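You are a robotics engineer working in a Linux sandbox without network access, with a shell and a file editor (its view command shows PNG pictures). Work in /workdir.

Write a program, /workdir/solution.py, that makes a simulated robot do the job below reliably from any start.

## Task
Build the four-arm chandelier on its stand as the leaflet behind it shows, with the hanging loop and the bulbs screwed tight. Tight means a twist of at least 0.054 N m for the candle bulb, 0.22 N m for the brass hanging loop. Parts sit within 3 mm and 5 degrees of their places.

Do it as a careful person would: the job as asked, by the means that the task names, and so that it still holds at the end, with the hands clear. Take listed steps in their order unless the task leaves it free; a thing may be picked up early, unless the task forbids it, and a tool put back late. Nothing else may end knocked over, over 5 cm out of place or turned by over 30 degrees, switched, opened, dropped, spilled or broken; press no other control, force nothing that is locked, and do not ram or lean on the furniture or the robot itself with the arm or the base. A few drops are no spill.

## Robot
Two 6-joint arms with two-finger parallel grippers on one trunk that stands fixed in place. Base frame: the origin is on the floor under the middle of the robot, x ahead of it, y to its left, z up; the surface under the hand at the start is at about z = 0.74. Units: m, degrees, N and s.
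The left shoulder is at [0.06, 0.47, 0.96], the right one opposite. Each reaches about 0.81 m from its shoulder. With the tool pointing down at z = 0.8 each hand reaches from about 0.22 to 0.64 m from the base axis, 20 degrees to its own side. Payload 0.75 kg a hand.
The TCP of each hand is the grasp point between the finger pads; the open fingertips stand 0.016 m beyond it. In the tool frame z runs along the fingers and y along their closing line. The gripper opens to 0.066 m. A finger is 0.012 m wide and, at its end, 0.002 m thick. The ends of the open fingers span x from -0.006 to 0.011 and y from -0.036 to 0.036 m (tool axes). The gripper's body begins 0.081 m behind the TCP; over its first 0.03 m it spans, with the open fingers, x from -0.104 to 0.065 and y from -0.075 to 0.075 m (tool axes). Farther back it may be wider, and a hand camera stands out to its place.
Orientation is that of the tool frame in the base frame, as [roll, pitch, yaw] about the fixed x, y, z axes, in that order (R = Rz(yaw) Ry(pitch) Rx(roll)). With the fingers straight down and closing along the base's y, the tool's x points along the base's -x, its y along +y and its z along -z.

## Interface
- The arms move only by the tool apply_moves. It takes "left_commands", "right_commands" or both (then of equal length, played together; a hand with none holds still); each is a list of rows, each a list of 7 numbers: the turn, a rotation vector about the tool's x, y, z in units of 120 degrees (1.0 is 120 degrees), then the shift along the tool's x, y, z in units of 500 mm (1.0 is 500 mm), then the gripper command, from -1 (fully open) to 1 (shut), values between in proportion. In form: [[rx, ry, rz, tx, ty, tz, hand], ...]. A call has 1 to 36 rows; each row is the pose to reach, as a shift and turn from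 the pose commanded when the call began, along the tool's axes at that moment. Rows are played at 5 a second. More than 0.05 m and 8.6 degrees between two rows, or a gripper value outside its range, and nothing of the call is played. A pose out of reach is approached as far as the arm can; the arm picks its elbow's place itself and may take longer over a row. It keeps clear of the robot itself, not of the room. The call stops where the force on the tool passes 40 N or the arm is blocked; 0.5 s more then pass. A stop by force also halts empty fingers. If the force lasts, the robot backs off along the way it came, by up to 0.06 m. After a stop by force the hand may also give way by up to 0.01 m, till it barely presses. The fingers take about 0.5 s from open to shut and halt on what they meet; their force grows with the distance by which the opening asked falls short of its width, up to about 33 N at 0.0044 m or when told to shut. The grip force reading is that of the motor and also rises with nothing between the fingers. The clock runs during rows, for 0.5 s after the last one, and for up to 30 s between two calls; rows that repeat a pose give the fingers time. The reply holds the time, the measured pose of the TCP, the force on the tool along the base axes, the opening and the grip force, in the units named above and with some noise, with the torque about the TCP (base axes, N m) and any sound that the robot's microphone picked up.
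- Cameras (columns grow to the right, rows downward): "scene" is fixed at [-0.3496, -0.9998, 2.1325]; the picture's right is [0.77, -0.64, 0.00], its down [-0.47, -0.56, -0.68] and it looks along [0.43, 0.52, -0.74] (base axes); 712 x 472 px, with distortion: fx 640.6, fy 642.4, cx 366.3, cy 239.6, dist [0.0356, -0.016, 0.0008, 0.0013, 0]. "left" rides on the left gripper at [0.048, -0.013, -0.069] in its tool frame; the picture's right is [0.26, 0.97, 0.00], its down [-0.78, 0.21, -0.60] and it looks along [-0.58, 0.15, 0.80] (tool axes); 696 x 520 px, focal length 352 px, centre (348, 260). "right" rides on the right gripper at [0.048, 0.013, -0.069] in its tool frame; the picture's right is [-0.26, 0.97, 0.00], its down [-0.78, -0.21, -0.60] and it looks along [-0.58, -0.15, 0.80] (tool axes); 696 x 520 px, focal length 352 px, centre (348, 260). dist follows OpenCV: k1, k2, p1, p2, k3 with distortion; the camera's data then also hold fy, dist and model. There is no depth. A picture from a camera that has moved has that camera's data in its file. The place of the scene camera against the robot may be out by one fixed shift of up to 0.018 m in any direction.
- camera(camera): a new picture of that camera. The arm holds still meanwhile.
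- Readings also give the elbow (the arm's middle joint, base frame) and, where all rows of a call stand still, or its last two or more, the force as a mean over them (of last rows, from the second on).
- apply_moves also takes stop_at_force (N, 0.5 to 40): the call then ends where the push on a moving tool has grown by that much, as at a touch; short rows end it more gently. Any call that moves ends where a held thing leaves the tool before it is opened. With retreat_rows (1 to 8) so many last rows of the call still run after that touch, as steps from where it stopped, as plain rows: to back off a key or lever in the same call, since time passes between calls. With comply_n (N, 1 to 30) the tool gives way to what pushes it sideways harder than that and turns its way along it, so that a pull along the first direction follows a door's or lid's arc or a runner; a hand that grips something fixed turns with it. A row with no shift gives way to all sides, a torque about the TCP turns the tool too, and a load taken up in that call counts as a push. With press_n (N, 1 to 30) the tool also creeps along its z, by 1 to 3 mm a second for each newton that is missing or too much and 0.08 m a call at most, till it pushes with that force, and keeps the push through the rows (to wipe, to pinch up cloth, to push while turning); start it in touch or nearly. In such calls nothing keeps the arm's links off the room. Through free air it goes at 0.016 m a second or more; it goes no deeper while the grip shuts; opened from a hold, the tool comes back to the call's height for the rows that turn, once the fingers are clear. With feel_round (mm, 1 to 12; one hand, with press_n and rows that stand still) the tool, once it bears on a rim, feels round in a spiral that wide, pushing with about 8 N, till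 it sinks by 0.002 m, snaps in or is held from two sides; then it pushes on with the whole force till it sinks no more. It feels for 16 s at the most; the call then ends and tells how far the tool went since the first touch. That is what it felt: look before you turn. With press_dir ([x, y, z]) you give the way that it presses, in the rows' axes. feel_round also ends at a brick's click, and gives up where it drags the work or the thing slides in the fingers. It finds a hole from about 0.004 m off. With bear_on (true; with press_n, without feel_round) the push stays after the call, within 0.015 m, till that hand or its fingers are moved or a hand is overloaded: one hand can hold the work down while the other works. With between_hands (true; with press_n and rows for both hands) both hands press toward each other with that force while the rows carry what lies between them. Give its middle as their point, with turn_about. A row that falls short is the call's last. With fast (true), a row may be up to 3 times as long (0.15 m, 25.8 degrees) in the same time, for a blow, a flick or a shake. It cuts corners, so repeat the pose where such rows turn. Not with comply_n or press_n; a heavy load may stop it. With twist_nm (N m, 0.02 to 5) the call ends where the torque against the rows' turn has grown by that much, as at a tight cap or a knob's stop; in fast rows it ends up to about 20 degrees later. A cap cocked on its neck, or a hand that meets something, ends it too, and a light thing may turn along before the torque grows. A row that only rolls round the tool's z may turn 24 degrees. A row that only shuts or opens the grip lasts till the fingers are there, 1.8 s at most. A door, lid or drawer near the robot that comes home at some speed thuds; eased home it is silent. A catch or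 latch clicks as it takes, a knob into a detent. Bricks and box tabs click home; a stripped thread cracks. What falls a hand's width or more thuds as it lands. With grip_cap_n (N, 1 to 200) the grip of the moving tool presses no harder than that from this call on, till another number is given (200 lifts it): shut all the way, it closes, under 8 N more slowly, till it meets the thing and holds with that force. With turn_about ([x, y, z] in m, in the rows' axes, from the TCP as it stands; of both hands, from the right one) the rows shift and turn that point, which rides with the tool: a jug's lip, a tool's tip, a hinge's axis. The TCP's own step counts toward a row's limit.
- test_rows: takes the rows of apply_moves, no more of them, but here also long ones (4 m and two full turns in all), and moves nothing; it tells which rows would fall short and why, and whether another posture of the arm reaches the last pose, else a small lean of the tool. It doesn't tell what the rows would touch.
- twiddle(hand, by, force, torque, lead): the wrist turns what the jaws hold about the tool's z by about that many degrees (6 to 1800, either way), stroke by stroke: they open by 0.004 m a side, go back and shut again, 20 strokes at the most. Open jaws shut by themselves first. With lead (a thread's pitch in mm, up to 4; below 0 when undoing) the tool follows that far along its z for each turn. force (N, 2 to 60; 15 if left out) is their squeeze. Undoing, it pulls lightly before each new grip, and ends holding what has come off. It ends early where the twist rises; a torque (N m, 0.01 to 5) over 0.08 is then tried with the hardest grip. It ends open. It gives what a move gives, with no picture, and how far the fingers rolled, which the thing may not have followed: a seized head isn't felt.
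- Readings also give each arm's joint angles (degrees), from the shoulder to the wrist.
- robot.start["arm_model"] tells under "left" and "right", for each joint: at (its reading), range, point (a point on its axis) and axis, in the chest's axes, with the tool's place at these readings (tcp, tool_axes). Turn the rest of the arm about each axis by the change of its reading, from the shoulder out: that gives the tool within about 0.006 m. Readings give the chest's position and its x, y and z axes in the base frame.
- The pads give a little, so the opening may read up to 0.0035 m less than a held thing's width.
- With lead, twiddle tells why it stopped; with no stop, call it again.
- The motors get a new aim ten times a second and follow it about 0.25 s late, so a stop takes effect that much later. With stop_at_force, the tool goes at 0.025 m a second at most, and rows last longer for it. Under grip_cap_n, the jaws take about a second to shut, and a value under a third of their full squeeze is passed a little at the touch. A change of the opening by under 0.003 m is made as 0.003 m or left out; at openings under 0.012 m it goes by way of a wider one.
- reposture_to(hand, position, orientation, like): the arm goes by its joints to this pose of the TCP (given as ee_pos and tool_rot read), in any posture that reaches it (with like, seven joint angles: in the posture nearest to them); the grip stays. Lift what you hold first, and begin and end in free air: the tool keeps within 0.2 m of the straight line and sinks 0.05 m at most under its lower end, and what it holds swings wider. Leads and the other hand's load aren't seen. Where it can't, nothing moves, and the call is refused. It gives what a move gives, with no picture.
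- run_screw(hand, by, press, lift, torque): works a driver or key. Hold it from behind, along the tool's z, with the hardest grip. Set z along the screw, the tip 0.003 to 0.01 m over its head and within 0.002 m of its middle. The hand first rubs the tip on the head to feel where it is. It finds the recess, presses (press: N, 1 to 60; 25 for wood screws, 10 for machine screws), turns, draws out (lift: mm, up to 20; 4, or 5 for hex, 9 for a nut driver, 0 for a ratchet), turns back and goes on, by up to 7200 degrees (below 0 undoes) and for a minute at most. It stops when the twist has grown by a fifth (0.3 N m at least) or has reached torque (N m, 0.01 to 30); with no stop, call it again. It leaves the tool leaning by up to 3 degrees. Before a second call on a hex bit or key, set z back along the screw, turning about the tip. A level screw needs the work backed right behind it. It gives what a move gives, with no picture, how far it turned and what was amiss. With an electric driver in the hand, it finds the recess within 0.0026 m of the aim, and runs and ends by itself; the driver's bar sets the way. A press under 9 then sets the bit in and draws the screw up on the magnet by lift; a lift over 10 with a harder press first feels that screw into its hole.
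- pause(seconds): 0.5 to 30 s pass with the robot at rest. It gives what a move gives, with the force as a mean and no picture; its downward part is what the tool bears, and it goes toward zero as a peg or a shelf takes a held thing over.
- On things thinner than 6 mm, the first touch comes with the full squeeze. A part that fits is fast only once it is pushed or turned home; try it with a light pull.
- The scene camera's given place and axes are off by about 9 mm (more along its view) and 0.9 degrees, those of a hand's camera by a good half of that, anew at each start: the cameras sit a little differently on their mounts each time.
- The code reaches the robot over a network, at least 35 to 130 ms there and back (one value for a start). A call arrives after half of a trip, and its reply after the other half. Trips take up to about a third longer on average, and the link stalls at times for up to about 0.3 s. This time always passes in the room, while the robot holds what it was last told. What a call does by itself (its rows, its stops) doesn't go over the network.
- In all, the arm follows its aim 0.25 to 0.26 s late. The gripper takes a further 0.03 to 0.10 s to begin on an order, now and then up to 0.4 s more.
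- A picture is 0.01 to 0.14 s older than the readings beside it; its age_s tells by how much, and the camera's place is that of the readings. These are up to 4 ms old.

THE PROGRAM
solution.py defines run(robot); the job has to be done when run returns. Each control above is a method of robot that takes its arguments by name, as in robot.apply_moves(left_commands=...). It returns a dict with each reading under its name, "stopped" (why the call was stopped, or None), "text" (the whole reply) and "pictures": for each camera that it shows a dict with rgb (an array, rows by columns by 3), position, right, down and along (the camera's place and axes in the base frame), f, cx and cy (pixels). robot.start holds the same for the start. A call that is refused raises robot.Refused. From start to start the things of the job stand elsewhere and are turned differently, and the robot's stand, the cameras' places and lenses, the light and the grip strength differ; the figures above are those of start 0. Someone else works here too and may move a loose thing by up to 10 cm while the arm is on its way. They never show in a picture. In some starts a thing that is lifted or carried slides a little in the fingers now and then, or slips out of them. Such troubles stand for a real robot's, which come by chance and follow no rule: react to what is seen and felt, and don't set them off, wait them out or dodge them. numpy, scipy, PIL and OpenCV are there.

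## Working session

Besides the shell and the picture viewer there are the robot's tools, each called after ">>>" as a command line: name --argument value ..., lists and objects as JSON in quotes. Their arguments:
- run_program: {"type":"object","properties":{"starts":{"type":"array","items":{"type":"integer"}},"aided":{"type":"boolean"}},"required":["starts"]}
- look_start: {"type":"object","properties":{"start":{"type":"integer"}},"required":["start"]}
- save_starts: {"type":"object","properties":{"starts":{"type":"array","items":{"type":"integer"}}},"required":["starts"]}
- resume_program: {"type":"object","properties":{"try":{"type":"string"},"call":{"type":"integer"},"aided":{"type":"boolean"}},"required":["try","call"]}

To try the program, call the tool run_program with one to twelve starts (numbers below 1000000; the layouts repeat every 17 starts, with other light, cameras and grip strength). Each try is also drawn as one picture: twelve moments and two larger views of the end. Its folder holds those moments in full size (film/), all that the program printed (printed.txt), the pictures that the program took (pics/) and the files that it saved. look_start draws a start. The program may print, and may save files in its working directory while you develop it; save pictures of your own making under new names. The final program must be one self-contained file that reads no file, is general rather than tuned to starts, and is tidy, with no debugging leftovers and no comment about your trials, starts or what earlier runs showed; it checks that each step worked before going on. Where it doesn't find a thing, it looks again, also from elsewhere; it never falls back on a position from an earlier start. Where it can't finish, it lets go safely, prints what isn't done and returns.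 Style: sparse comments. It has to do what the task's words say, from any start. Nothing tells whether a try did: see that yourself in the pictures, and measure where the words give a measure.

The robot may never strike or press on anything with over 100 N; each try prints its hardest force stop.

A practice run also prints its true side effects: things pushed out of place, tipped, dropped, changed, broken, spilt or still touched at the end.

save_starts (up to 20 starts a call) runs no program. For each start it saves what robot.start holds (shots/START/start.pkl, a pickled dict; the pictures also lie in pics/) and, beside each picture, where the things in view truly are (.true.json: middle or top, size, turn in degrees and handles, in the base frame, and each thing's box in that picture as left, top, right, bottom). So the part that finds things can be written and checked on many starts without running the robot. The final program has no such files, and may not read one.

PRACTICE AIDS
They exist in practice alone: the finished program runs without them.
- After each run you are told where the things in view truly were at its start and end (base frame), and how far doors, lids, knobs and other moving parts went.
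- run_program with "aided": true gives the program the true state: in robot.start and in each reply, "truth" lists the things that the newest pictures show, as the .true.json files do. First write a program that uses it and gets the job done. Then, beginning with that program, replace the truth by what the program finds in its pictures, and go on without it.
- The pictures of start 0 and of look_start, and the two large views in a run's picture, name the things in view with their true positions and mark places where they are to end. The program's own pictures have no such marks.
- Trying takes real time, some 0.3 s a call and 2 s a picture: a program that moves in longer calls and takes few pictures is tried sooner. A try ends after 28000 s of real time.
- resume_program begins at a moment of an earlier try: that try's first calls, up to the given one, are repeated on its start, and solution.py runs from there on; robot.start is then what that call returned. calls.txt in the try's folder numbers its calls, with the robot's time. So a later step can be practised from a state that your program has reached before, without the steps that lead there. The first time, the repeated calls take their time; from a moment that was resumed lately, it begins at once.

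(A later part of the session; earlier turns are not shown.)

```bash
cd /workdir; cat dev/s85_job.py; cat dev/lg.py
```

```text
class Job(Handling):
    """Decides what to do next, from where the parts are."""

    def __init__(self, robot):
        super().__init__(robot)
        self.fitted, self.berth, self.seats = {}, None, {}
        arms = [part for part in self.world.parts if part.kind == "arm"]
        for kind, (point, top) in SEATS.items():
            T, entry = pose(np.array(point) * MM), (top - point[2]) * MM
            if kind == "arm":
                self.seats[kind] = [Place(self.body, pose(R=rz(a)) @ T, entry, True) for a in (0, 90, 180, 270)]
            else:
                self.seats[kind] = [Place(parent, T, entry, True) for parent in (arms if point[0] else [self.body])]

    def loose(self):
        return [part for part in self.world.things(self.tray, self.body) if part not in self.fitted]

    def ghosts(self, kind):
        """The chandelier as it will be when parts of this kind are fitted, and the way of the body to its berth."""
        B, found = self.body.pose(), []
        bodies = [B]
        if self.berth is not None:
            found = [("body", pose(point)) for point in np.linspace(B[:3, 3], self.berth, 5)]
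            bodies = [pose(self.berth, rz(a) @ B[:3, :3]) for a in (0, 45)]
        for B, name in product(bodies, list(SEATS)[:list(SEATS).index(kind) + 1]):
            for k, seat in enumerate(self.seats[name]):
                found.append((name, B @ (seat.T if seat.parent is self.body else self.seats["arm"][k].T @ seat.T)))
        return found

    def spots(self, part, room, rest):
        """Free places where a part can rest for a while, upright or not, and how cramped they are."""
        step = 0.045 if rest or part.kind == "arm" else 0.0225
        points = np.vstack([grid((-0.135, -0.36), (0.14, 0.3), step),
                            grid((-0.14, -0.52), (0.09, -0.425), step) + UP * (TABLE - TRAY)])
        R = rests(part.kind)[rest]
        low = pose(-UP * (part.shape.hull @ R[2]).min() - R @ part.shape.middle * [1, 1, 0], R) if rest else np.eye(4)
        T = (pose(points)[:, None] @ twins("pan")[::3 if rest else 24] @ low).reshape(-1, 4, 4)
        X = apply(self.tray.pose() @ T, part.shape.studs)
        places = [Place(self.tray, t) for t in T[np.ptp(self.world.ground(X), axis=1) == 0]]
        if part.kind == "bulb" and not rest:
            places += [Place(self.tray, pose((x * MM, -0.3353, 0)), 14.5 * MM) for x in COLUMNS]
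        if part.kind == "arm" and not rest:
            places = [Place(self.tray, pose((x * MM, 0.36, 0), rz(-90)), 17 * MM) for x in COLUMNS]
        T, entries = np.array([place.pose() for place in places]), np.array([place.entry for place in places])
        column = np.hstack([apply(T, part.shape.studs) + UP * h for h in (3 * MM, 0.04)])
        gaps = room.gap(column + np.outer(entries, UP)[:, None], 0.0)
        bare = self.room(room.hand, without=self.world.parts, snug=[]).gap(column + UP * 2 * MM, 4 * MM) > 0
        cost = 1 - ramp(gaps, 0.008, 0.025) + (entries == 0) * (part.kind == "bulb") * 1.5
        good = (gaps > 0.008) & (bare | (entries > 0)) & (norm(T[:, :3, 3] - part.pose()[:3, 3]) > 0.01)
        return [place for place, ok in zip(places, good) if ok], cost[good]

    def direct(self, hand, part, holds, widths, seats):
        room = self.room(hand, without=[part], snug=[self.body, *self.fitted])
        costs, ways = room.puts(part.kind, holds, widths, seats)
        return costs.min(1), [partial(self.fit, hand, *ways[k]) for k in costs.argmin(1)]

    def wanted(self, hand, part, seats):
        """What it costs to fit a part with each of its grips."""
        holds, widths = grips(part.kind)
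        cost = unease(part.kind, holds)
        easy = cost < 1.5
        if seats:
            cost[easy] = self.direct(hand, part, holds[easy], widths[easy], seats)[0]
        return np.where(easy, cost, np.inf)

    def relay(self, hand, part, holds, widths, seats, rest=0, any_grip=False):
        """Putting a part down where it can be taken better: by the right hand, or an arm by the left."""
        kind, taker = part.kind, self.left if part.kind == "arm" else self.right
        later = self.room(taker, without=[part], snug=[], ghosts=self.ghosts(kind))
        now = self.room(hand, without=[part], snug=[])
        spots, cramped = self.spots(part, later, rest)
        wanted = self.wanted(self.right, part, seats)
        if kind == "arm":
            wanted = passes(kind, *grips(kind), wanted)[0].min((1, 2))
        if any_grip:
            wanted = np.minimum(wanted, 1 + (lean(grips(kind)[0] @ pose(R=DOWN)) / 45).clip(0, 2) ** 2)
        usable = np.isfinite(wanted)
        best, moves = np.full(len(holds), np.inf), [None] * len(holds)
        if not spots or not usable.any():
            return best, moves

        def costs(chosen, collide):
            places = [spots[k] for k in chosen]
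            T = np.array([place.pose() for place in places])
            takes = later.takes(kind, *(a[usable] for a in grips(kind)), T, collide)[0].min(2) + wanted[usable]
            puts, ways = now.puts(kind, holds, widths, places, collide)
            value = takes.min(1) + cramped[chosen] + norm(T[:, :3, 3] - part.pose()[:3, 3])
            return puts.reshape(len(holds), len(places), -1) + value[:, None], ways

        centres = np.array([spot.pose()[:3, 3] for spot in spots])
        rough = np.concatenate([costs(k, False)[0].min((0, 2)) for k in np.array_split(range(len(spots)), len(spots) // 10 + 1)])
        rough += 2 * (1 - ramp(norm(centres - (self.body.pose()[:3, 3] if self.berth is None else self.berth)), 0.14, 0.24))
        for count in range(16):
            if np.isinf(rough.min()) or count >= 3 and best.min() < 1.5 + count / 4:
                break
            k = rough.argmin()
            rough += 0.5 * (norm(centres - centres[k]) < 0.04)
            rough[k] = np.inf
            cost, ways = costs([k], True)
            for i in np.flatnonzero(cost.min((1, 2)) < best):
                best[i], moves[i] = cost[i].min(), partial(self.put, hand, *ways[cost[i].argmin()])
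        return best, moves

    def handover(self, hand, part, holds, widths, seats):
        wanted = self.wanted(self.right, part, seats)
        if hand is self.right:
            wanted = np.where(np.isfinite(wanted) | (unease(part.kind, grips(part.kind)[0]) > 1.5), 2.0, np.inf)
        costs, G = passes(part.kind, holds, widths, wanted)
        return costs.min((1, 2)), [partial(self.meet, hand, cost.ravel(), G.reshape(-1, 4, 4), seats) for cost in costs]

    def choose(self, part, offers, seats):
        """The cheapest next move; offers give for each hand the costs, holds and widths that are to be had."""
        tiers = [(0, self.direct), (2 if part.kind == "arm" else 7, self.handover)] if seats else []
        tiers += [(6 if part.kind == "arm" else 3, self.relay), (8, partial(self.relay, any_grip=True))]
        tiers += [(9, partial(self.relay, rest=k, any_grip=True)) for k in range(1, len(rests(part.kind)))]
        tiers.sort(key=lambda tier: tier[0])
        best = (np.inf, None, None, None)
        for (toll, tier), (hand, (costs, holds, widths)) in product(tiers, offers.items()):
            k = np.flatnonzero(costs + toll + 0.5 < best[0])
            if len(k):
                onward, moves = tier(hand, part, holds[k], widths[k], seats)
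                total = costs[k] + onward + toll
                if total.min() < best[0]:
                    best = total.min(), hand, k[total.argmin()], moves[total.argmin()]
        return best

    def fetch(self, parts, seats, hands=None):
        """Picks up that one of the parts which is easiest to take on from there; False if none can be."""
        best = (np.inf,)
        for part in sorted(parts, key=lambda part: norm(part.middle() - self.body.middle())):
            (holds, widths), offers, poses = grips(part.kind), {}, {}
            for hand in hands or self.hands[::-1]:
                room = self.room(hand, snug=[part], partner=bool(hand.partner.load))
                costs, G = room.takes(part.kind, holds, widths, levelled(part.kind, part.pose()))
                offers[hand], poses[hand] = (costs.min(1), holds, widths), G[np.arange(len(G)), costs.argmin(1)]
            cost, hand, k, move = self.choose(part, offers, seats)
            if cost < best[0]:
                best = cost, hand, part, poses[hand][k], widths[k]
                note("plan", part.kind, hand.side, "cost", cost, "take", offers[hand][0][k], "grip", k, move.func.__name__)
            if best[0] < (4 if part.kind == "arm" else 2.5):
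                break
        if np.isfinite(best[0]):
            self.pick(*best[1:])
        return np.isfinite(best[0])

    def deliver(self, hand, seats):
        part = hand.load
        offer = np.zeros(1), inv(part.value)[None], np.array([hand.load_width + 1.5 * MM])
        cost, _, _, move = self.choose(part, {hand: offer}, seats)
        note("deliver", part.kind, hand.side, cost, move and move.func.__name__)
        if move is None:
            raise Trouble(f"the {part.kind} cannot be brought to its place as it is held")
        move()

    def fit(self, hand, place, twin, drop):
        part = hand.load
        if not self.put(hand, place, twin, drop):
            raise Trouble(f"the {part.kind} does not sit right")
        self.fitted[part] = place

    def meet(self, giver, costs, G, seats):
        """Holds the load out where the other hand can take it, and has it taken."""
        part, taker, count = giver.load, giver.partner, 3000
        chosen = np.argsort(costs)[:min(8, np.isfinite(costs).sum())]
        tilts = self.rng.normal(size=(count, 3)) * [1, 1, 0] * self.rng.choice([0.05, 0.3, 1.5], (count, 1))
        R = Rotation.from_rotvec(tilts).as_matrix() @ rz(self.rng.uniform(0, 360, count))
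        T = pose(self.rng.uniform((0.28, -0.1, 0.84), (0.5, 0.25, 1.0), (count, 3)) - R @ part.shape.middle, R)
        total, picks = 4 * (T[:, 2, 3] - TRAY) + lean(T) / 60, np.arange(count)
        for collide in (False, True):
            P, Q = T[picks] @ inv(part.value), T[picks, None] @ G[chosen]
            cost = total[picks] + self.room(giver).effort([P, backed(P, 0.04)], giver.width + SPARE, 0.0, collide)
            slopes = np.where(lean(Q @ pose(R=DOWN)) < 75, costs[chosen], np.inf)
            cost += self.room(taker, without=[part]).effort([Q, backed(Q, 0.05)], OPEN, slopes, collide).min(1)
            cost += 3 * (1 - ramp(self.room(giver).gap(apply(T[picks], part.shape.studs), 0.0), 0.01, 0.025))
            picks, least = picks[np.argsort(cost)[:150]], cost.min()
        note("meet", least, T[picks[0], :3, 3], lean(T[picks[0]]))
        if np.isinf(least):
            self.deliver(giver, [])
            raise Trouble("the hands cannot meet")
        self.travel(giver, T[picks[0]] @ inv(part.value))
        self.watch(giver)
        if not self.fetch([part], seats, [taker]):
            raise Trouble(f"the other hand cannot take the {part.kind}")

    def holder(self):
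        return next((hand for hand in self.hands if hand.load), None)

    def persist(self, step, done, attempts):
        """Repeats a step until its aim is reached."""
        for _ in range(attempts):
            try:
                if not self.body.known:
                    self.seek(["body"])
                if self.body.known and not done():
                    step()
                elif self.body.known:
                    return True
            except Trouble as trouble:
                print(f"Trying again: {trouble}.")
        return self.body.known and done()

    def set_aside(self, part):
        start = part.middle()

        def step():
            if not part.known:
                self.seek([part.kind])
            elif self.holder():
                self.deliver(self.holder(), [])
            elif not self.fetch([part], []):
                raise Trouble(f"the {part.kind} cannot be moved out of the way")

        self.persist(step, lambda: part.known and not self.holder() and norm(part.middle() - start) > 0.02, 4)

    def stretch(self, points):
        """How hard it is for the right hand to stand upright over sockets at these points."""
        points = points * [1, 1, 0] + UP * (TRAY + 0.225)
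        return ((45 - self.right.joints_for(upright("right", points))[..., 2]).clip(0) / 10) ** 2

    def sockets(self):
        return np.array([apply(self.body.pose() @ seat.T, SOCKET) for seat in self.seats["arm"]])

    def in_the_way(self, part, goals):
        start, X = self.body.pose()[:3, 3], apply(part.pose(), part.shape.studs)[:, None] * [1, 1, 0] + UP * TRAY
        along = np.clip(((X - start) * (goals - start)).sum(-1) / norm(goals - start).clip(MM) ** 2, 0, 1)
        return norm(X - start - along[..., None] * (goals - start)).min(0) < 0.076 + 0.014

    def choose_berth(self):
        start = self.body.pose()[:3, 3]
        goals = apply(self.tray.pose(), grid((-0.118, -0.19), (0.06, 0.1)))
        outward = unit((goals - SHOULDER["right"]) * [1, 1, 0])
        pegs = self.room(self.right, without=self.world.parts, snug=[])
        cost = np.where(pegs.gap(goals[:, None] + Lathe.ring(60) * 0.081 + UP * 5 * MM, 2 * MM) > 0, 0, np.inf)
        cost += self.stretch(goals + 0.105 * outward) + 3 * norm(goals - start)
        cost += ((0.076 - self.world.tray_edge(goals)[0]).clip(0) / 0.02) ** 2
        for part in self.loose():
            crowding = 1 - ramp(norm((goals - part.middle())[:, :2]), 0.12, 0.22)
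            cost += 0.4 * np.maximum(self.in_the_way(part, goals), crowding)
        note("berth", goals[cost.argmin()], "from", start, "cost", cost.min())
        return goals[cost.argmin()]

    def bring_body(self):
        """Slides the body, too heavy to lift, to where the right hand reaches straight down to all four sockets."""
        self.berth = self.choose_berth()
        for part in self.loose() * 2:
            if part.known and self.in_the_way(part, self.berth[None])[0]:
                self.set_aside(part)
        B, berth, self.berth = self.body.pose(), self.berth, None
        angle = wrap(heading(berth - SHOULDER["right"]) + 45 - heading(B[:, 0]), 90)
        motion, best = np.r_[berth - B[:3, 3], UP * angle * DEG], (np.inf,)

        def moved(T, share):
            return nudged(B, motion * share) @ inv(B) @ T

        for hand, share in product(self.hands, (1, 0.5)):
            cost, G = self.room(hand, snug=[self.body]).takes("body", *grips("body"), B)
            stages = [moved(G, share * k / 4) for k in (1, 2, 3, 4)]
            cost = self.room(hand, without=[self.body]).effort(stages + [backed(stages[3], 0.03)], 0.02, cost + 8 * (1 - share))
            best = min(best, (cost.min(), hand, G.reshape(-1, 4, 4)[cost.argmin()], share), key=lambda entry: entry[0])
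        if np.isinf(best[0]):
            raise Trouble("the body cannot be reached")
        _, hand, G, share = best
        note("drag", best[0], hand.side, lean(G @ pose(R=DOWN)), "turn", angle, "yaw to be", heading(B[:, 0]) + angle)
        self.grasp(hand, self.body, G, grips("body")[1][0])
        B = pose(self.body.pose()[:3, 3])
        path = [moved(hand.pose(), s) for s in np.linspace(0, share, int(norm(motion[:3]) / 0.006 + abs(angle) / 4) + 2)]
        if hand.follow(hand.joints_for(np.array(path[1:])), learn=False):
            lag = (path[-1] - hand.pose())[:3, 3] * [1, 1, 0]
            note("lag", lag)
            hand.play([shifted(hand.command, lag * min(0.8, 0.015 / norm(lag).clip(MM)) * k / 3) for k in (1, 2, 3, 3)])
        self.body.put(pose(self.body.pose()[:3, 3] * [1, 1, 0] + UP * TRAY), spread(3, 3))
        self.let_go(hand)
        self.body.lose()

    def make_room(self):
        """Moves away the parts that could not be picked up from under or beside the growing chandelier."""
        for part in sorted(self.loose(), key=lambda part: norm(part.middle() - self.body.middle())):
            if part.known and part.kind != "arm" and norm((part.middle() - self.body.middle())[:2]) < 0.25:
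                ghosts = self.ghosts(part.kind)
                T = levelled(part.kind, part.pose())
                others = [other for other in self.loose() if list(SEATS).index(other.kind) < list(SEATS).index(part.kind)]
                costs = [self.room(hand, without=others, snug=[part], ghosts=ghosts).takes(part.kind, *grips(part.kind), T)[0]
                         for hand in self.hands]
                column = np.vstack([apply(T, part.shape.studs) + UP * h for h in (0.02, 0.05)])
                gap = self.room(self.right, without=self.world.things(), snug=[], ghosts=ghosts).gap(column, 0.0)
                note("room", part.kind, np.min(costs), gap)
                if np.min(costs) > 2 or gap < 0.008:
                    self.set_aside(part)

    def mount(self, kind):
        seats = [seat for seat in self.seats[kind] if seat not in self.fitted.values()]
        parts = [part for part in self.loose() if part.kind == kind]
        if self.holder():
            self.deliver(self.holder(), seats if self.holder().load.kind == kind else [])
        elif not parts:
            self.seek([kind])
        elif not self.fetch(parts, seats):
            gaps = {other: min(norm(other.middle() - part.middle()) for part in parts)
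                    for other in self.loose() if other.kind not in (kind, "arm")}
            if min(gaps.values(), default=1) < 0.1:
                self.set_aside(min(gaps, key=gaps.get))
            for part in parts:
                part.lose()
            raise Trouble(f"no {kind} can be picked up")

    def count(self, kind):
        return sum(part.kind == kind for part in self.fitted)

    def prepare(self):
        if not self.tray.known:
            self.survey()
        self.seek(list(COUNTS))
        if not self.persist(self.bring_body, lambda: self.stretch(self.sockets()).max() < 3, 6):
            raise Trouble("the body cannot be brought within reach")
        self.make_room()

    def assemble(self):
        for kind in SEATS:
            for count in range(COUNTS[kind]):
                if not self.persist(partial(self.mount, kind), lambda: self.count(kind) > count, 14):
                    raise Trouble(f"the next {kind} cannot be fitted")

    def finish(self):
        for hand in sorted(self.hands, key=lambda hand: hand.load is None):
            for step in (partial(self.deliver, seats=[]), self.let_go, self.park):
                try:
                    if hand.load or step == self.park:
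                        step(hand)
                except Trouble as trouble:
                    print(f"While clearing away: {trouble}.")
        left = [f"{COUNTS[kind] - self.count(kind)} x {kind}" for kind in SEATS if self.count(kind) < COUNTS[kind]]
        print("Not fitted: " + ", ".join(left) + "." if left else "The chandelier is built.")


def run(robot):
    job = Job(robot)
    try:
        job.prepare()
        job.assemble()
    except (Trouble, robot.Refused) as trouble:
        print(f"Giving up: {trouble}.")
    job.finish()
import sys,re,os,glob
r,s=sys.argv[1:3];a=int(sys.argv[3]) if len(sys.argv)>3 else 0;b=int(sys.argv[4]) if len(sys.argv)>4 else 99999
d=glob.glob(f'/workdir/runs/{r}_start{s}*')[0] if not os.path.exists(f'/workdir/runs/{r}_start{s}') else f'/workdir/runs/{r}_start{s}'
f=d+'/log.txt' if os.path.exists(d+'/log.txt') else d+'/printed.txt'
X=os.environ.get('X',r'   look |  settle |CHECKPOINT|watch [a-z]+ 0.[5-9]|room |found .* lean [0-2]\.|grasp \w+ support 0.[6-9]|shut 0.00[01]|down |rests \w+ 0 0.[5-9]|probe \w+ 0 miss 0.00[01]')
n=0;seen=[]
for l in open(f):
    m=re.search(r'#(\d+)\]',l)
    if m:n=int(m.group(1))
    if not a<=n<=b or (X and re.search(X,l)): continue
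    l=re.sub(r'\(the readings are from after the stop\)|; the commanded pose[^|]*|\| t: .*|the force on the tool passed its limit|apply_moves \{\} ','',l.rstrip())
    l=re.sub(r'^\[ *\d+ (#\d+)\]',r'\1',l);l=re.sub(r'(\.\d\d\d)\d',r'\1',l);l=re.sub(' +',' ',l).replace('[ ','[').replace(' ]',']')
    if l in seen[-4:]: continue
    seen.append(l);print(l[:int(os.environ.get('W',150))])
```

```bash
cd /workdir; ls runs | tail -20; ls runs/023_start12 | head -20; cat tmp/c2.py; cat dev/devtools.py; cat tmp/e.py; python - <<'E'
import pickle
L=pickle.load(open('runs/023_start12/log.pkl','rb'))
for n,name,kw,r in L[200:215]:
    print(n,name,[k for k in r])
    if 'truth' in r and name=='camera':
        for t in r['truth'][:6]: print(t)
        break
E
```

```text
021_start2
021_start3
021_start4
021_start5
021_start6
021_start7
021_start9
022_start0
023_start1
023_start10
023_start11
023_start12
023_start16
023_start2
023_start3
023_start4
023_start5
023_start6
023_start7
023_start8
b_100.pkl
b_11.pkl
b_111.pkl
b_113.pkl
b_117.pkl
b_123.pkl
b_125.pkl
b_13.pkl
b_131.pkl
b_133.pkl
b_135.pkl
b_144.pkl
b_146.pkl
b_15.pkl
b_151.pkl
b_160.pkl
b_163.pkl
b_169.pkl
b_171.pkl
b_173.pkl
import pickle,sys,numpy as np
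L=pickle.load(open(f'/workdir/runs/{sys.argv[1]}/log.pkl','rb'))
for n,name,kw,r in L:
    if int(sys.argv[2])<=n<=int(sys.argv[3]):
        s=kw.get('camera') or kw.get('hand') or ('left' if 'left_commands' in kw else 'right')
        if name=='camera': print(n,name,s);continue
        print(n,name[:5],s,len(kw.get(s+'_commands',[])),np.round(r[s+'_ee_pos'],4),np.round(r[s+'_joint angles'],1).tolist(),'F',r[s+'_ft_force'],'M',r[s+'_wrist_torque'],'w',r[s+'_width'],(r['stopped'] or '')[:40],r.get('sound') or '')
np.set_printoptions(precision=3,suppress=True,linewidth=170)
U6=np.array([MM]*3+[DEG]*3)
NAMES={'curved brass arm':'arm','amber bead':'bead','brass drip pan':'pan','teal baluster':'baluster','brass clamping plate':'plate','brass chandelier body':'body','ivory candle sleeve':'sleeve'}
def truth_things(truth):
    out=[]
    for t in truth:
        k=NAMES.get(t['name'])
        if not k: continue
        R=rz(t['yaw']);c=np.array(t['centre'])
        p=c-R@[.0485 if k=='arm' else 0,0,0];p[2]=t['foot_top_z'][0]+(.002 if k=='arm' else 0)
        out.append([k,pose(p,R@ry(1 if k=='arm' else 0)@rz(45 if k=='body' else 0))])
    return out
def drawn(view,scale=1,gam=.8,flip=True):
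    im=(255*(view.rgb[:,:,::-1]/255.)**gam).astype(np.uint8);im=cv2.resize(im,None,fx=scale,fy=scale,interpolation=cv2.INTER_CUBIC)
    for t,o in getattr(view,'outlines',{}).items():
        for u in o.seen(view.camera(),t.pose())[1]: cv2.circle(im,tuple(np.round(((u+.5)*scale-.5)*8).astype(int).tolist()),6,(255,0,255),-1,cv2.LINE_AA,3)
    return im[::-1,::-1].copy() if flip else im
def fmt(sup): return ' '.join(f'{t.kind[:3]}{s:.2f}' for t,s in sup.items())
def load_views(path,H):
    import pickle
    L=pickle.load(open(path,'rb'));V=[]
    for n,kw,r in L:
        if n=='camera' and kw['camera'] in H:
            s=kw['camera'];p=dict(r['pictures'][s]);p['rgb']=cv2.imdecode(p['rgb'],1);V.append(View(H[s],p))
        elif 'left_width' in r:
            for s in H:H[s].width=r[s+'_width']
    return V,L[0][2]
STOP_AFTER=lambda j,k:TAP.n>900
201 apply_moves ['stopped', 'text', 't', 'left_ee_pos', 'left_tool_rot', 'left_ft_force', 'left_wrist_torque', 'left_width', 'left_grip_force', 'left_joint angles', 'left_elbow', 'right_ee_pos', 'right_tool_rot', 'right_ft_force', 'right_wrist_torque', 'right_width', 'right_grip_force', 'right_joint angles', 'right_elbow', "right joints allow a turn about the tool's z of", 'chest position', 'chest axes', 'truth', 'pictures']
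202 apply_moves ['stopped', 'text', 't', 'left_ee_pos', 'left_tool_rot', 'left_ft_force', 'left_wrist_torque', 'left_width', 'left_grip_force', 'left_joint angles', 'left_elbow', 'right_ee_pos', 'right_tool_rot', 'right_ft_force', 'right_wrist_torque', 'right_width', 'right_grip_force', 'right_joint angles', 'right_elbow', "right joints allow a turn about the tool's z of", 'chest position', 'chest axes', 'truth', 'pictures']
203 apply_moves ['stopped', 'text', 't', 'left_ee_pos', 'left_tool_rot', 'left_ft_force', 'left_wrist_torque', 'left_width', 'left_grip_force', 'left_joint angles', 'left_elbow', 'right_ee_pos', 'right_tool_rot', 'right_ft_force', 'right_wrist_torque', 'right_width', 'right_grip_force', 'right_joint angles', 'right_elbow', "right joints allow a turn about the tool's z of", 'chest position', 'chest axes', 'truth', 'pictures']
204 apply_moves ['stopped', 'text', 't', 'left_ee_pos', 'left_tool_rot', 'left_ft_force', 'left_wrist_torque', 'left_width', 'left_grip_force', 'left_joint angles', 'left_elbow', 'right_ee_pos', 'right_tool_rot', 'right_ft_force', 'right_wrist_torque', 'right_width', 'right_grip_force', 'right_joint angles', 'right_elbow', "right joints allow a turn about the tool's z of", 'chest position', 'chest axes', 'truth', 'pictures']
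205 apply_moves ['stopped', 'text', 't', 'left_ee_pos', 'left_tool_rot', 'left_ft_force', 'left_mean force', 'left_wrist_torque', 'left_width', 'left_grip_force', 'left_joint angles', 'left_elbow', 'right_ee_pos', 'right_tool_rot', 'right_ft_force', 'right_mean force', 'right_wrist_torque', 'right_width', 'right_grip_force', 'right_joint angles', 'right_elbow', "right joints allow a turn about the tool's z of", 'chest position', 'chest axes', 'truth', 'pictures']
206 apply_moves ['stopped', 'text', 't', 'left_ee_pos', 'left_tool_rot', 'left_ft_force', 'left_wrist_torque', 'left_width', 'left_grip_force', 'left_joint angles', 'left_elbow', 'right_ee_pos', 'right_tool_rot', 'right_ft_force', 'right_wrist_torque', 'right_width', 'right_grip_force', 'right_joint angles', 'right_elbow', "right joints allow a turn about the tool's z of", 'chest position', 'chest axes', 'truth', 'pictures']
207 camera ['stopped', 'text', 'taken', 'truth', 'pictures']
{'name': 'brass chandelier body', 'centre': [0.38, -0.165, 0.848], 'size': [0.152, 0.152, 0.193], 'yaw': 157.0, 'tilt': 0, 'foot_top_z': [0.752, 0.945]}
{'name': 'curved brass arm', 'centre': [0.308, -0.194, 0.855], 'size': [0.115, 0.028, 0.085], 'yaw': -158.0, 'tilt': 1, 'foot_top_z': [0.812, 0.898]}
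{'name': 'brass drip pan', 'centre': [0.385, -0.57, 0.747], 'size': [0.055, 0.055, 0.015], 'yaw': 179.0, 'tilt': 0, 'foot_top_z': [0.74, 0.755]}
{'name': 'ivory candle sleeve', 'centre': [0.418, -0.484, 0.754], 'size': [0.027, 0.027, 0.04], 'yaw': -6.0, 'tilt': 90, 'foot_top_z': [0.737, 0.77]}
{'name': 'curved brass arm', 'centre': [0.35, -0.093, 0.863], 'size': [0.115, 0.028, 0.085], 'yaw': 112.0, 'tilt': 3, 'foot_top_z': [0.818, 0.907]}
{'name': 'brass drip pan', 'centre': [0.349, 0.045, 0.759], 'size': [0.055, 0.055, 0.015], 'yaw': 0.0, 'tilt': 0, 'foot_top_z': [0.752, 0.767]}
```

```bash
cd /workdir; W=170 python dev/lg.py 023 12 | head -150
```

```text
#28 found sleeve [0.403 -0.514 0.754] lean 92.800 yaw 173 score 0.710
#28 found sleeve [0.491 -0.458 0.75] lean 88.000 yaw -1 score 0.660
#28 berth [0.372 -0.176 0.752] from [0.487 -0.084 0.752] cost 1.857
#28 plan pan right cost 3.441 take 0.000 grip 4 put
#36 deliver pan right 3.442 put
#42 plan pan right cost 3.487 take 0.062 grip 5 put
#49 deliver pan right 3.422 put
#55 drag 0.060 right 14.803 turn -21.489 yaw to be -1.669
#62 shut 0.004 width 0.009 for 0.009
#63 lag [-0.005 -0.004 -0.]
#72 plan arm left cost 0.823 take 0.073 grip 7 fit
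#82 deliver arm left 0.732 fit
#94 probe arm 0 miss 0.003 depth 0.017
#98 rests arm 0 0.471 [0.1 0.1 0.1 -0.4 -0. 0.5]
#98 plan arm left cost 3.401 take 1.089 grip 16 fit
#111 deliver arm left 2.536 fit
#123 rests arm 0 0.352 [-0.2 -0.1 0.3 0.2 -0.8 -0.]
#123 plan arm left cost 2.985 take 0.985 grip 101 meet
#131 deliver arm left 2.000 meet
#131 meet 0.329 [0.386 0.069 0.832] 0.484
#133 plan arm right cost 0.000 take 0.000 grip 19 fit
#144 deliver arm right 0.000 fit
#160 plan arm left cost 2.986 take 0.986 grip 101 meet
#169 deliver arm left 2.000 meet
#169 meet 0.264 [0.478 0.028 0.803] 3.494
#171 plan arm right cost 0.018 take 0.018 grip 19 fit
#173 grasp arm support 0.558 moved [-0.2 -1.2 1.9 -1.1 -0.6 0.7]
#183 deliver arm right 0.001 fit
#196 plan plate right cost 0.690 take 0.245 grip 1 fit
#205 shut 0.002 width 0.052 for 0.052
#207 deliver plate right 0.444 fit
#220 plan baluster right cost 1.655 take 1.211 grip 9 fit
#226 deliver baluster right 0.450 fit
#239 plan bead right cost 0.684 take 0.240 grip 4 fit
#248 deliver bead right 0.409 fit
#258 probe bead 0 miss 0.002 depth 0.012
#262 plan loop left cost 3.262 take 0.054 grip 15 put
#271 deliver loop left 3.208 put
#277 plan loop right cost 0.000 take 0.000 grip 4 fit
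#291 deliver loop right 0.002 fit
#308 stroke 0 turned 449.167 twist 0.013 free True z 0.980
#312 stroke 1 turned 628.714 twist 0.008 free True z 0.980
#316 stroke 2 turned 807.063 twist 0.049 free True z 0.980
#320 stroke 3 turned 986.396 twist 0.098 free True z 0.980
#324 stroke 4 turned 1165.888 twist 0.029 free True z 0.980
#328 stroke 5 turned 1344.719 twist 0.035 free True z 0.980
#332 stroke 6 turned 1523.867 twist 0.048 free True z 0.980
#336 stroke 7 turned 1702.676 twist 0.017 free True z 0.980
#340 STOP apply_moves {'twist_nm': 0.12} stopped in row 14 (right hand): the torque grew by the amount asked
#340 stroke 8 turned 1825.183 twist -0.090 free False z 0.980
#341 step 0.300 lag 1.787 q5 103.788 0.005 [0.375 -0.175 0.98]
#342 step 0.368 lag 2.049 q5 108.527 0.005 [0.375 -0.175 0.98]
#343 step 0.450 lag 2.194 q5 113.381 0.005 [0.375 -0.175 0.98]
#344 step 0.496 lag 2.632 q5 117.943 0.005 [0.375 -0.175 0.98]
#347 plan pan right cost 0.165 take 0.165 grip 4 fit
#357 deliver pan right 0.000 fit
#370 plan pan right cost 0.000 take 0.000 grip 4 fit
#379 deliver pan right 0.000 fit
#392 rests pan 0 0.496 [0.1 0.5 -0.2 0.3 0.6 0.]
#392 plan pan right cost 0.000 take 0.000 grip 4 fit
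#401 deliver pan right 0.000 fit
#415 rests pan 0 0.463 [0.2 -0.2 -0.3 -0.3 0.1 0.]
#415 plan pan right cost 0.013 take 0.012 grip 4 fit
#421 deliver pan right 0.000 fit
#435 rests pan 0 0.487 [0. -0.2 -0.5 -0.3 0.1 -0.]
#435 plan sleeve right cost 0.851 take 0.740 grip 23 fit
#445 deliver sleeve right 0.091 fit
#461 plan sleeve right cost 0.315 take 0.204 grip 25 fit
#470 deliver sleeve right 0.087 fit
#483 plan sleeve right cost 1.547 take 0.547 grip 3 fit
#489 deliver sleeve right 1.053 fit
#502 plan sleeve right cost 1.529 take 0.529 grip 3 fit
#508 deliver sleeve right 1.065 fit
#519 probe sleeve 0 miss 0.005 depth 0.013
#523 plan bulb right cost 0.000 take 0.000 grip 7 fit
#531 deliver bulb right 0.002 fit
#549 stroke 0 turned 584.136 twist 0.041 free True z 0.935
#553 stroke 1 turned 896.484 twist 0.070 free True z 0.936
#557 STOP apply_moves {'twist_nm': 0.06} stopped in row 20 (right hand): the torque grew by the amount asked
#557 stroke 2 turned 1083.684 twist -0.138 free False z 0.938
#558 step 0.466 lag 2.401 q5 37.754 0.033 [0.333 -0.063 0.938]
#559 step 0.372 lag 1.780 q5 46.376 0.033 [0.333 -0.063 0.938]
#562 plan bulb right cost 0.629 take 0.629 grip 7 fit
#572 deliver bulb right 0.010 fit
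#587 stroke 0 turned 592.231 twist -0.000 free True z 0.934
#591 stroke 1 turned 904.312 twist 0.074 free True z 0.932
#595 STOP apply_moves {'twist_nm': 0.06} stopped in row 18 (right hand): the torque grew by the amount asked
#595 stroke 2 turned 1073.711 twist -0.199 free False z 0.932
#596 step 0.194 lag 1.737 q5 20.792 0.032 [0.263 -0.216 0.932]
#597 step 0.407 lag 2.336 q5 28.194 0.032 [0.263 -0.215 0.933]
#600 rests bulb 0 0.393 [0.1 -0.3 0.7 0.3 -0.8 -0.]
#600 plan bulb right cost 0.000 take 0.000 grip 7 fit
#608 deliver bulb right 0.028 fit
#622 stroke 0 turned 584.043 twist 0.011 free True z 0.938
#626 stroke 1 turned 896.790 twist 0.017 free True z 0.939
#630 STOP apply_moves {'twist_nm': 0.06} stopped in row 20 (right hand): the torque grew by the amount asked
#630 stroke 2 turned 1081.580 twist -0.137 free False z 0.940
#631 step 0.526 lag 2.945 q5 34.776 0.033 [0.416 -0.287 0.94]
#634 plan bulb right cost 0.218 take 0.000 grip 7 fit
#642 shut 0.002 width 0.033 for 0.035
#644 deliver bulb right 0.156 fit
#654 probe bulb 0 miss 0.007 depth 0.008
#665 stroke 0 turned 592.488 twist 0.003 free True z 0.926
#669 stroke 1 turned 904.781 twist 0.075 free True z 0.923
#673 STOP apply_moves {'twist_nm': 0.06} stopped in row 19 (right hand): the torque grew by the amount asked
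#673 stroke 2 turned 1083.108 twist -0.120 free False z 0.922
#674 step 0.528 lag 2.610 q5 28.818 0.029 [0.489 -0.134 0.923]
The chandelier is built.
#679 cpu 150.160
```

```bash
cd /workdir; for s in 5 7 8 11 16; do echo "== $s"; X='   look |  settle |CHECKPOINT|room |found ' W=130 python dev/lg.py 023 $s | grep -E "probe arm|down arm|rests arm|deliver arm .* fit" | head -40; done
```

```text
== 5
#101 deliver arm left 0.212 fit
#112 probe arm 0 miss 0.000 depth 0.015
#113 down arm height 0.001 drop 0
#116 rests arm 0 0.283 [0. 0. 0. 0. 0. 0.]
#118 rests arm 1 0.129 [0. 0. 0. 0. 0. 0.]
#120 rests arm 2 0.208 [0. 0. 0. 0. 0. 0.]
#128 deliver arm left 0.317 fit
#137 probe arm 0 miss 0.006 depth 0.005
#138 down arm height 0.002 drop 0
#141 rests arm 0 0.134 [0. 0. 0. 0. 0. 0.]
#143 rests arm 1 0.121 [0. 0. 0. 0. 0. 0.]
#145 rests arm 2 0.156 [0. 0. 0. 0. 0. 0.]
#154 deliver arm left 0.457 fit
#165 probe arm 0 miss 0.001 depth 0.011
#166 down arm height -0.000 drop 0
#169 rests arm 0 0.834 [0. 0.4 0.2 -0.8 -0.2 -0.2]
== 7
#108 deliver arm left 0.249 fit
#119 probe arm 0 miss 0.000 depth 0.012
#120 down arm height -0.001 drop 0
#123 rests arm 0 0.824 [0.1 0. -0.4 -0.4 0.2 0.1]
#130 deliver arm left 1.196 fit
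#138 probe arm 0 miss 0.000 depth 0.011
#139 down arm height -0.001 drop 0
#142 rests arm 0 0.782 [0.6 0.2 0.3 0.2 0.3 0.4]
#163 deliver arm right 0.001 fit
#171 probe arm 0 miss 0.000 depth 0.007
#172 down arm height 0.004 drop 0
#175 rests arm 0 0.119 [0. 0. 0. 0. 0. 0.]
#177 rests arm 1 0.125 [0. 0. 0. 0. 0. 0.]
#179 rests arm 2 0.199 [0. 0. 0. 0. 0. 0.]
#198 deliver arm right 0.000 fit
#207 probe arm 0 miss 0.001 depth 0.013
#208 down arm height -0.000 drop 0
#211 rests arm 0 0.845 [-0.2 -0.3 0.3 0.9 0.3 -0.1]
== 8
#100 deliver arm left 1.004 fit
#109 probe arm 0 miss 0.004 depth 0.005
#110 down arm height 0.008 drop 0
#113 rests arm 0 0.135 [0. 0. 0. 0. 0. 0.]
#115 rests arm 1 0.184 [0. 0. 0. 0. 0. 0.]
#117 rests arm 2 0.088 [0. 0. 0. 0. 0. 0.]
#125 deliver arm left 1.314 fit
#135 probe arm 0 miss 0.003 depth 0.012
#136 down arm height -0.002 drop 0
#139 rests arm 0 0.825 [0.1 -0.1 -0.4 -1.3 0. -0.6]
#148 deliver arm left 0.966 fit
#158 probe arm 0 miss 0.003 depth 0.007
#159 down arm height 0.007 drop 0
#162 rests arm 0 0.234 [0. 0. 0. 0. 0. 0.]
#164 rests arm 1 0.206 [0. 0. 0. 0. 0. 0.]
#167 rests arm 2 0.074 [0. 0. 0. 0. 0. 0.]
#195 deliver arm right 0.000 fit
#204 probe arm 0 miss 0.000 depth 0.011
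#205 down arm height -0.001 drop 0
#208 rests arm 0 0.776 [-0.1 -0.1 -0.8 -0.1 0.7 0.1]
#287 probe arm 0 miss 0.001 depth 0.011
#288 down arm height -0.002 drop 0
#291 rests arm 0 0.205 [0. 0. 0. 0. 0. 0.]
#293 rests arm 1 0.112 [0. 0. 0. 0. 0. 0.]
#295 rests arm 2 0.107 [0. 0. 0. 0. 0. 0.]
#330 deliver arm right 0.056 fit
#339 probe arm 0 miss 0.000 depth 0.010
#340 down arm height -0.002 drop 0
#343 rests arm 0 0.776 [0. -0.1 -0.5 0.3 -0.6 -0.2]
== 11
#167 deliver arm left 2.043 fit
#175 probe arm 0 miss 0.000 depth 0.002
#184 probe arm 1 miss 0.002 depth 0.012
#185 down arm height 0.003 drop 0
#188 rests arm 0 0.139 [0. 0. 0. 0. 0. 0.]
#190 rests arm 1 0.121 [0. 0. 0. 0. 0. 0.]
#193 rests arm 2 0.065 [0. 0. 0. 0. 0. 0.]
#201 deliver arm left 2.016 fit
#214 probe arm 0 miss 0.000 depth 0.003
#222 probe arm 1 miss 0.001 depth 0.001
#231 probe arm 2 miss 0.001 depth 0.002
#240 probe arm 3 miss 0.001 depth 0.001
#246 probe arm 4 miss 0.000 depth 0.003
#254 probe arm 5 miss 0.000 depth 0.000
#264 probe arm 0 miss 0.000 depth 0.012
#265 down arm height 0.003 drop 0
#268 rests arm 0 0.078 [0. 0. 0. 0. 0. 0.]
#270 rests arm 1 0.349 [-1.9 1.5 -10.8 -13.7 -1.8 -3.7]
#272 rests arm 2 0.136 [0. 0. 0. 0. 0. 0.]
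#279 deliver arm left 2.246 fit
#291 probe arm 0 miss 0.000 depth 0.003
#299 probe arm 1 miss 0.001 depth 0.002
#307 probe arm 2 miss 0.002 depth 0.003
#316 probe arm 3 miss 0.001 depth 0.003
#324 probe arm 4 miss 0.002 depth 0.001
#333 probe arm 5 miss 0.000 depth 0.006
#334 down arm height 0.008 drop 0
#337 rests arm 0 0.144 [0. 0. 0. 0. 0. 0.]
#339 rests arm 1 0.135 [0. 0. 0. 0. 0. 0.]
#342 rests arm 2 0.032 [0. 0. 0. 0. 0. 0.]
#350 deliver arm left 2.068 fit
#359 probe arm 0 miss 0.001 depth 0.002
#367 probe arm 1 miss 0.001 depth 0.009
#368 down arm height 0.011 drop 0
#371 rests arm 0 0.114 [0. 0. 0. 0. 0. 0.]
#373 rests arm 1 0.095 [0. 0. 0. 0. 0. 0.]
#376 rests arm 2 0.083 [0. 0. 0. 0. 0. 0.]
#493 deliver arm right 0.000 fit
== 16
#104 deliver arm left 0.000 fit
#112 deliver arm left 0.000 fit
#123 probe arm 0 miss 0.000 depth 0.009
#124 down arm height 0.005 drop 0
#127 rests arm 0 0 [0. 0. 0. 0. 0. 0.]
#129 rests arm 1 0.728 [-0.5 -0.1 12.7 -7.4 9.9 -0.7]
#131 rests arm 2 0.625 [-2.6 -0.6 3. -7.2 7.9 -1.2]
#141 deliver arm left 0.000 fit
#147 probe arm 0 miss 0.000 depth 0.008
#148 down arm height 0.006 drop 0
#151 rests arm 0 0.265 [0. 0. 0. 0. 0. 0.]
#153 rests arm 1 0.113 [0. 0. 0. 0. 0. 0.]
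#155 rests arm 2 0.160 [0. 0. 0. 0. 0. 0.]
#162 deliver arm left 0.000 fit
#171 probe arm 0 miss 0.000 depth 0.007
#172 down arm height 0.008 drop 0
#175 rests arm 0 0.243 [0. 0. 0. 0. 0. 0.]
#177 rests arm 1 0.313 [-0.4 -0.6 3.9 7.9 2.1 -1.3]
#179 rests arm 2 0.084 [0. 0. 0. 0. 0. 0.]
#186 deliver arm left 0.001 fit
#199 probe arm 0 miss 0.002 depth 0.005
#200 down arm height 0.017 drop 0
#203 rests arm 0 0.261 [0. 0. 0. 0. 0. 0.]
#205 rests arm 1 0.090 [0. 0. 0. 0. 0. 0.]
#207 rests arm 2 0.327 [-0.3 1.8 4.8 -2.1 1.5 -1.]
```

```bash
cd /workdir; python - <<'E'
import pickle
L=pickle.load(open('runs/023_start16/log.pkl','rb'))
for n,name,kw,r in L:
    if 112<=n<=131:
        print(n,name,list(r['pictures']),[ (t['name'][:12],t['centre'],t['yaw'],t['tilt'],t['foot_top_z'],t['size']) for t in r.get('truth',[]) if ('arm' in t['name'] or 'body' in t['name']) and t['centre'][1]<0.1])
print(L[120][3]['text'])
E
```

```text
112 camera ['right'] [('brass chande', [0.348, -0.133, 0.848], 141.0, 0, [0.752, 0.945], [0.152, 0.152, 0.193]), ('curved brass', [0.339, -0.055, 0.89], 95.0, 1, [0.846, 0.934], [0.115, 0.028, 0.085])]
113 apply_moves [] [('brass chande', [0.348, -0.133, 0.848], 141.0, 0, [0.752, 0.945], [0.152, 0.152, 0.193]), ('curved brass', [0.338, -0.055, 0.889], 95.0, 1, [0.845, 0.933], [0.115, 0.028, 0.085])]
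114 apply_moves [] [('brass chande', [0.348, -0.133, 0.848], 141.0, 0, [0.752, 0.945], [0.152, 0.152, 0.193]), ('curved brass', [0.338, -0.052, 0.883], 95.0, 2, [0.839, 0.927], [0.115, 0.028, 0.085])]
115 camera ['left'] [('brass chande', [0.348, -0.133, 0.848], 141.0, 0, [0.752, 0.945], [0.152, 0.152, 0.193]), ('curved brass', [0.338, -0.052, 0.883], 95.0, 2, [0.839, 0.927], [0.115, 0.028, 0.085])]
116 apply_moves [] [('brass chande', [0.348, -0.133, 0.848], 141.0, 0, [0.752, 0.945], [0.152, 0.152, 0.193]), ('curved brass', [0.339, -0.056, 0.878], 95.0, 1, [0.834, 0.921], [0.115, 0.028, 0.085])]
117 apply_moves [] [('brass chande', [0.348, -0.133, 0.848], 141.0, 0, [0.752, 0.945], [0.152, 0.152, 0.193]), ('curved brass', [0.339, -0.057, 0.885], 95.0, 1, [0.842, 0.927], [0.115, 0.028, 0.085])]
118 camera ['left'] [('brass chande', [0.348, -0.133, 0.848], 141.0, 0, [0.752, 0.945], [0.152, 0.152, 0.193]), ('curved brass', [0.339, -0.057, 0.885], 95.0, 1, [0.842, 0.927], [0.115, 0.028, 0.085])]
119 apply_moves [] [('brass chande', [0.348, -0.133, 0.848], 141.0, 0, [0.752, 0.945], [0.152, 0.152, 0.193]), ('curved brass', [0.34, -0.056, 0.881], 95.0, 1, [0.838, 0.924], [0.115, 0.028, 0.085])]
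120 apply_moves [] [('brass chande', [0.348, -0.133, 0.848], 141.0, 0, [0.752, 0.945], [0.152, 0.152, 0.193]), ('curved brass', [0.34, -0.057, 0.882], 95.0, 1, [0.839, 0.925], [0.115, 0.028, 0.085])]
121 apply_moves [] [('brass chande', [0.348, -0.133, 0.848], 141.0, 0, [0.752, 0.945], [0.152, 0.152, 0.193]), ('curved brass', [0.339, -0.056, 0.882], 96.0, 1, [0.839, 0.925], [0.115, 0.028, 0.085])]
122 apply_moves [] [('brass chande', [0.348, -0.133, 0.848], 141.0, 0, [0.752, 0.945], [0.152, 0.152, 0.193]), ('curved brass', [0.34, -0.057, 0.881], 95.0, 1, [0.838, 0.924], [0.115, 0.028, 0.085])]
123 apply_moves [] [('brass chande', [0.348, -0.133, 0.848], 141.0, 0, [0.752, 0.945], [0.152, 0.152, 0.193]), ('curved brass', [0.341, -0.054, 0.874], 93.0, 4, [0.828, 0.92], [0.115, 0.028, 0.085])]
124 apply_moves [] [('brass chande', [0.348, -0.133, 0.848], 141.0, 0, [0.752, 0.945], [0.152, 0.152, 0.193]), ('curved brass', [0.342, -0.052, 0.87], 92.0, 8, [0.82, 0.92], [0.115, 0.028, 0.085])]
125 apply_moves [] [('brass chande', [0.348, -0.133, 0.848], 141.0, 0, [0.752, 0.945], [0.152, 0.152, 0.193]), ('curved brass', [0.343, -0.05, 0.863], 96.0, 13, [0.809, 0.918], [0.115, 0.028, 0.085])]
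126 apply_moves [] [('brass chande', [0.348, -0.133, 0.848], 141.0, 0, [0.752, 0.945], [0.152, 0.152, 0.193]), ('curved brass', [0.345, -0.05, 0.864], 96.0, 15, [0.81, 0.918], [0.115, 0.028, 0.085])]
127 camera ['left'] [('brass chande', [0.348, -0.133, 0.848], 141.0, 0, [0.752, 0.945], [0.152, 0.152, 0.193]), ('curved brass', [0.345, -0.05, 0.864], 96.0, 15, [0.81, 0.918], [0.115, 0.028, 0.085])]
128 apply_moves [] [('brass chande', [0.348, -0.133, 0.848], 141.0, 0, [0.752, 0.945], [0.152, 0.152, 0.193]), ('curved brass', [0.345, -0.05, 0.864], 96.0, 15, [0.81, 0.918], [0.115, 0.028, 0.085])]
129 camera ['left'] [('brass chande', [0.348, -0.133, 0.848], 141.0, 0, [0.752, 0.945], [0.152, 0.152, 0.193]), ('curved brass', [0.345, -0.05, 0.864], 96.0, 15, [0.81, 0.918], [0.115, 0.028, 0.085])]
130 apply_moves [] [('brass chande', [0.348, -0.133, 0.848], 141.0, 0, [0.752, 0.945], [0.152, 0.152, 0.193]), ('curved brass', [0.345, -0.05, 0.864], 96.0, 15, [0.81, 0.918], [0.115, 0.028, 0.085])]
131 camera ['left'] [('brass chande', [0.348, -0.133, 0.848], 141.0, 0, [0.752, 0.945], [0.152, 0.152, 0.193]), ('curved brass', [0.345, -0.05, 0.864], 96.0, 15, [0.81, 0.918], [0.115, 0.028, 0.085])]
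t: 269.0
left_ee_pos: [0.3362, -0.0118, 0.9083]
left_tool_rot: [-178.1, -2.7, -172.4]
left_ft_force: [4.9, -8.5, -0.2]
left_wrist_torque: [0.27, 0.14, 0.01]
left_width: 0.018
left_grip_force: 21.5
left_joint angles: [59.0, 44.9, 0.0, 49.4, 3.3, 85.1, 66.3]
left_elbow: [0.1909, 0.2519, 1.13]
right_ee_pos: [0.2475, -0.4164, 1.0601]
right_tool_rot: [179.1, 3.5, -164.8]
right_ft_force: [6.3, 1.9, 2.3]
right_wrist_torque: [0.0, -0.18, 0.04]
right_width: 0.0653
right_grip_force: 0.0
right_joint angles: [15.0, -33.7, 0.0, 120.5, 0.9, 89.7, -0.2]
right_elbow: [-0.0531, -0.5001, 1.2432]
left joints allow a turn about the tool's z of: [240.0, -100.0]
chest position: [-0.0, 0.0001, 0.96]
chest axes: [[1.0, 0.0, 0.0], [0.0, 1.0, 0.0], [0.0, 0.0, 1.0]]
```

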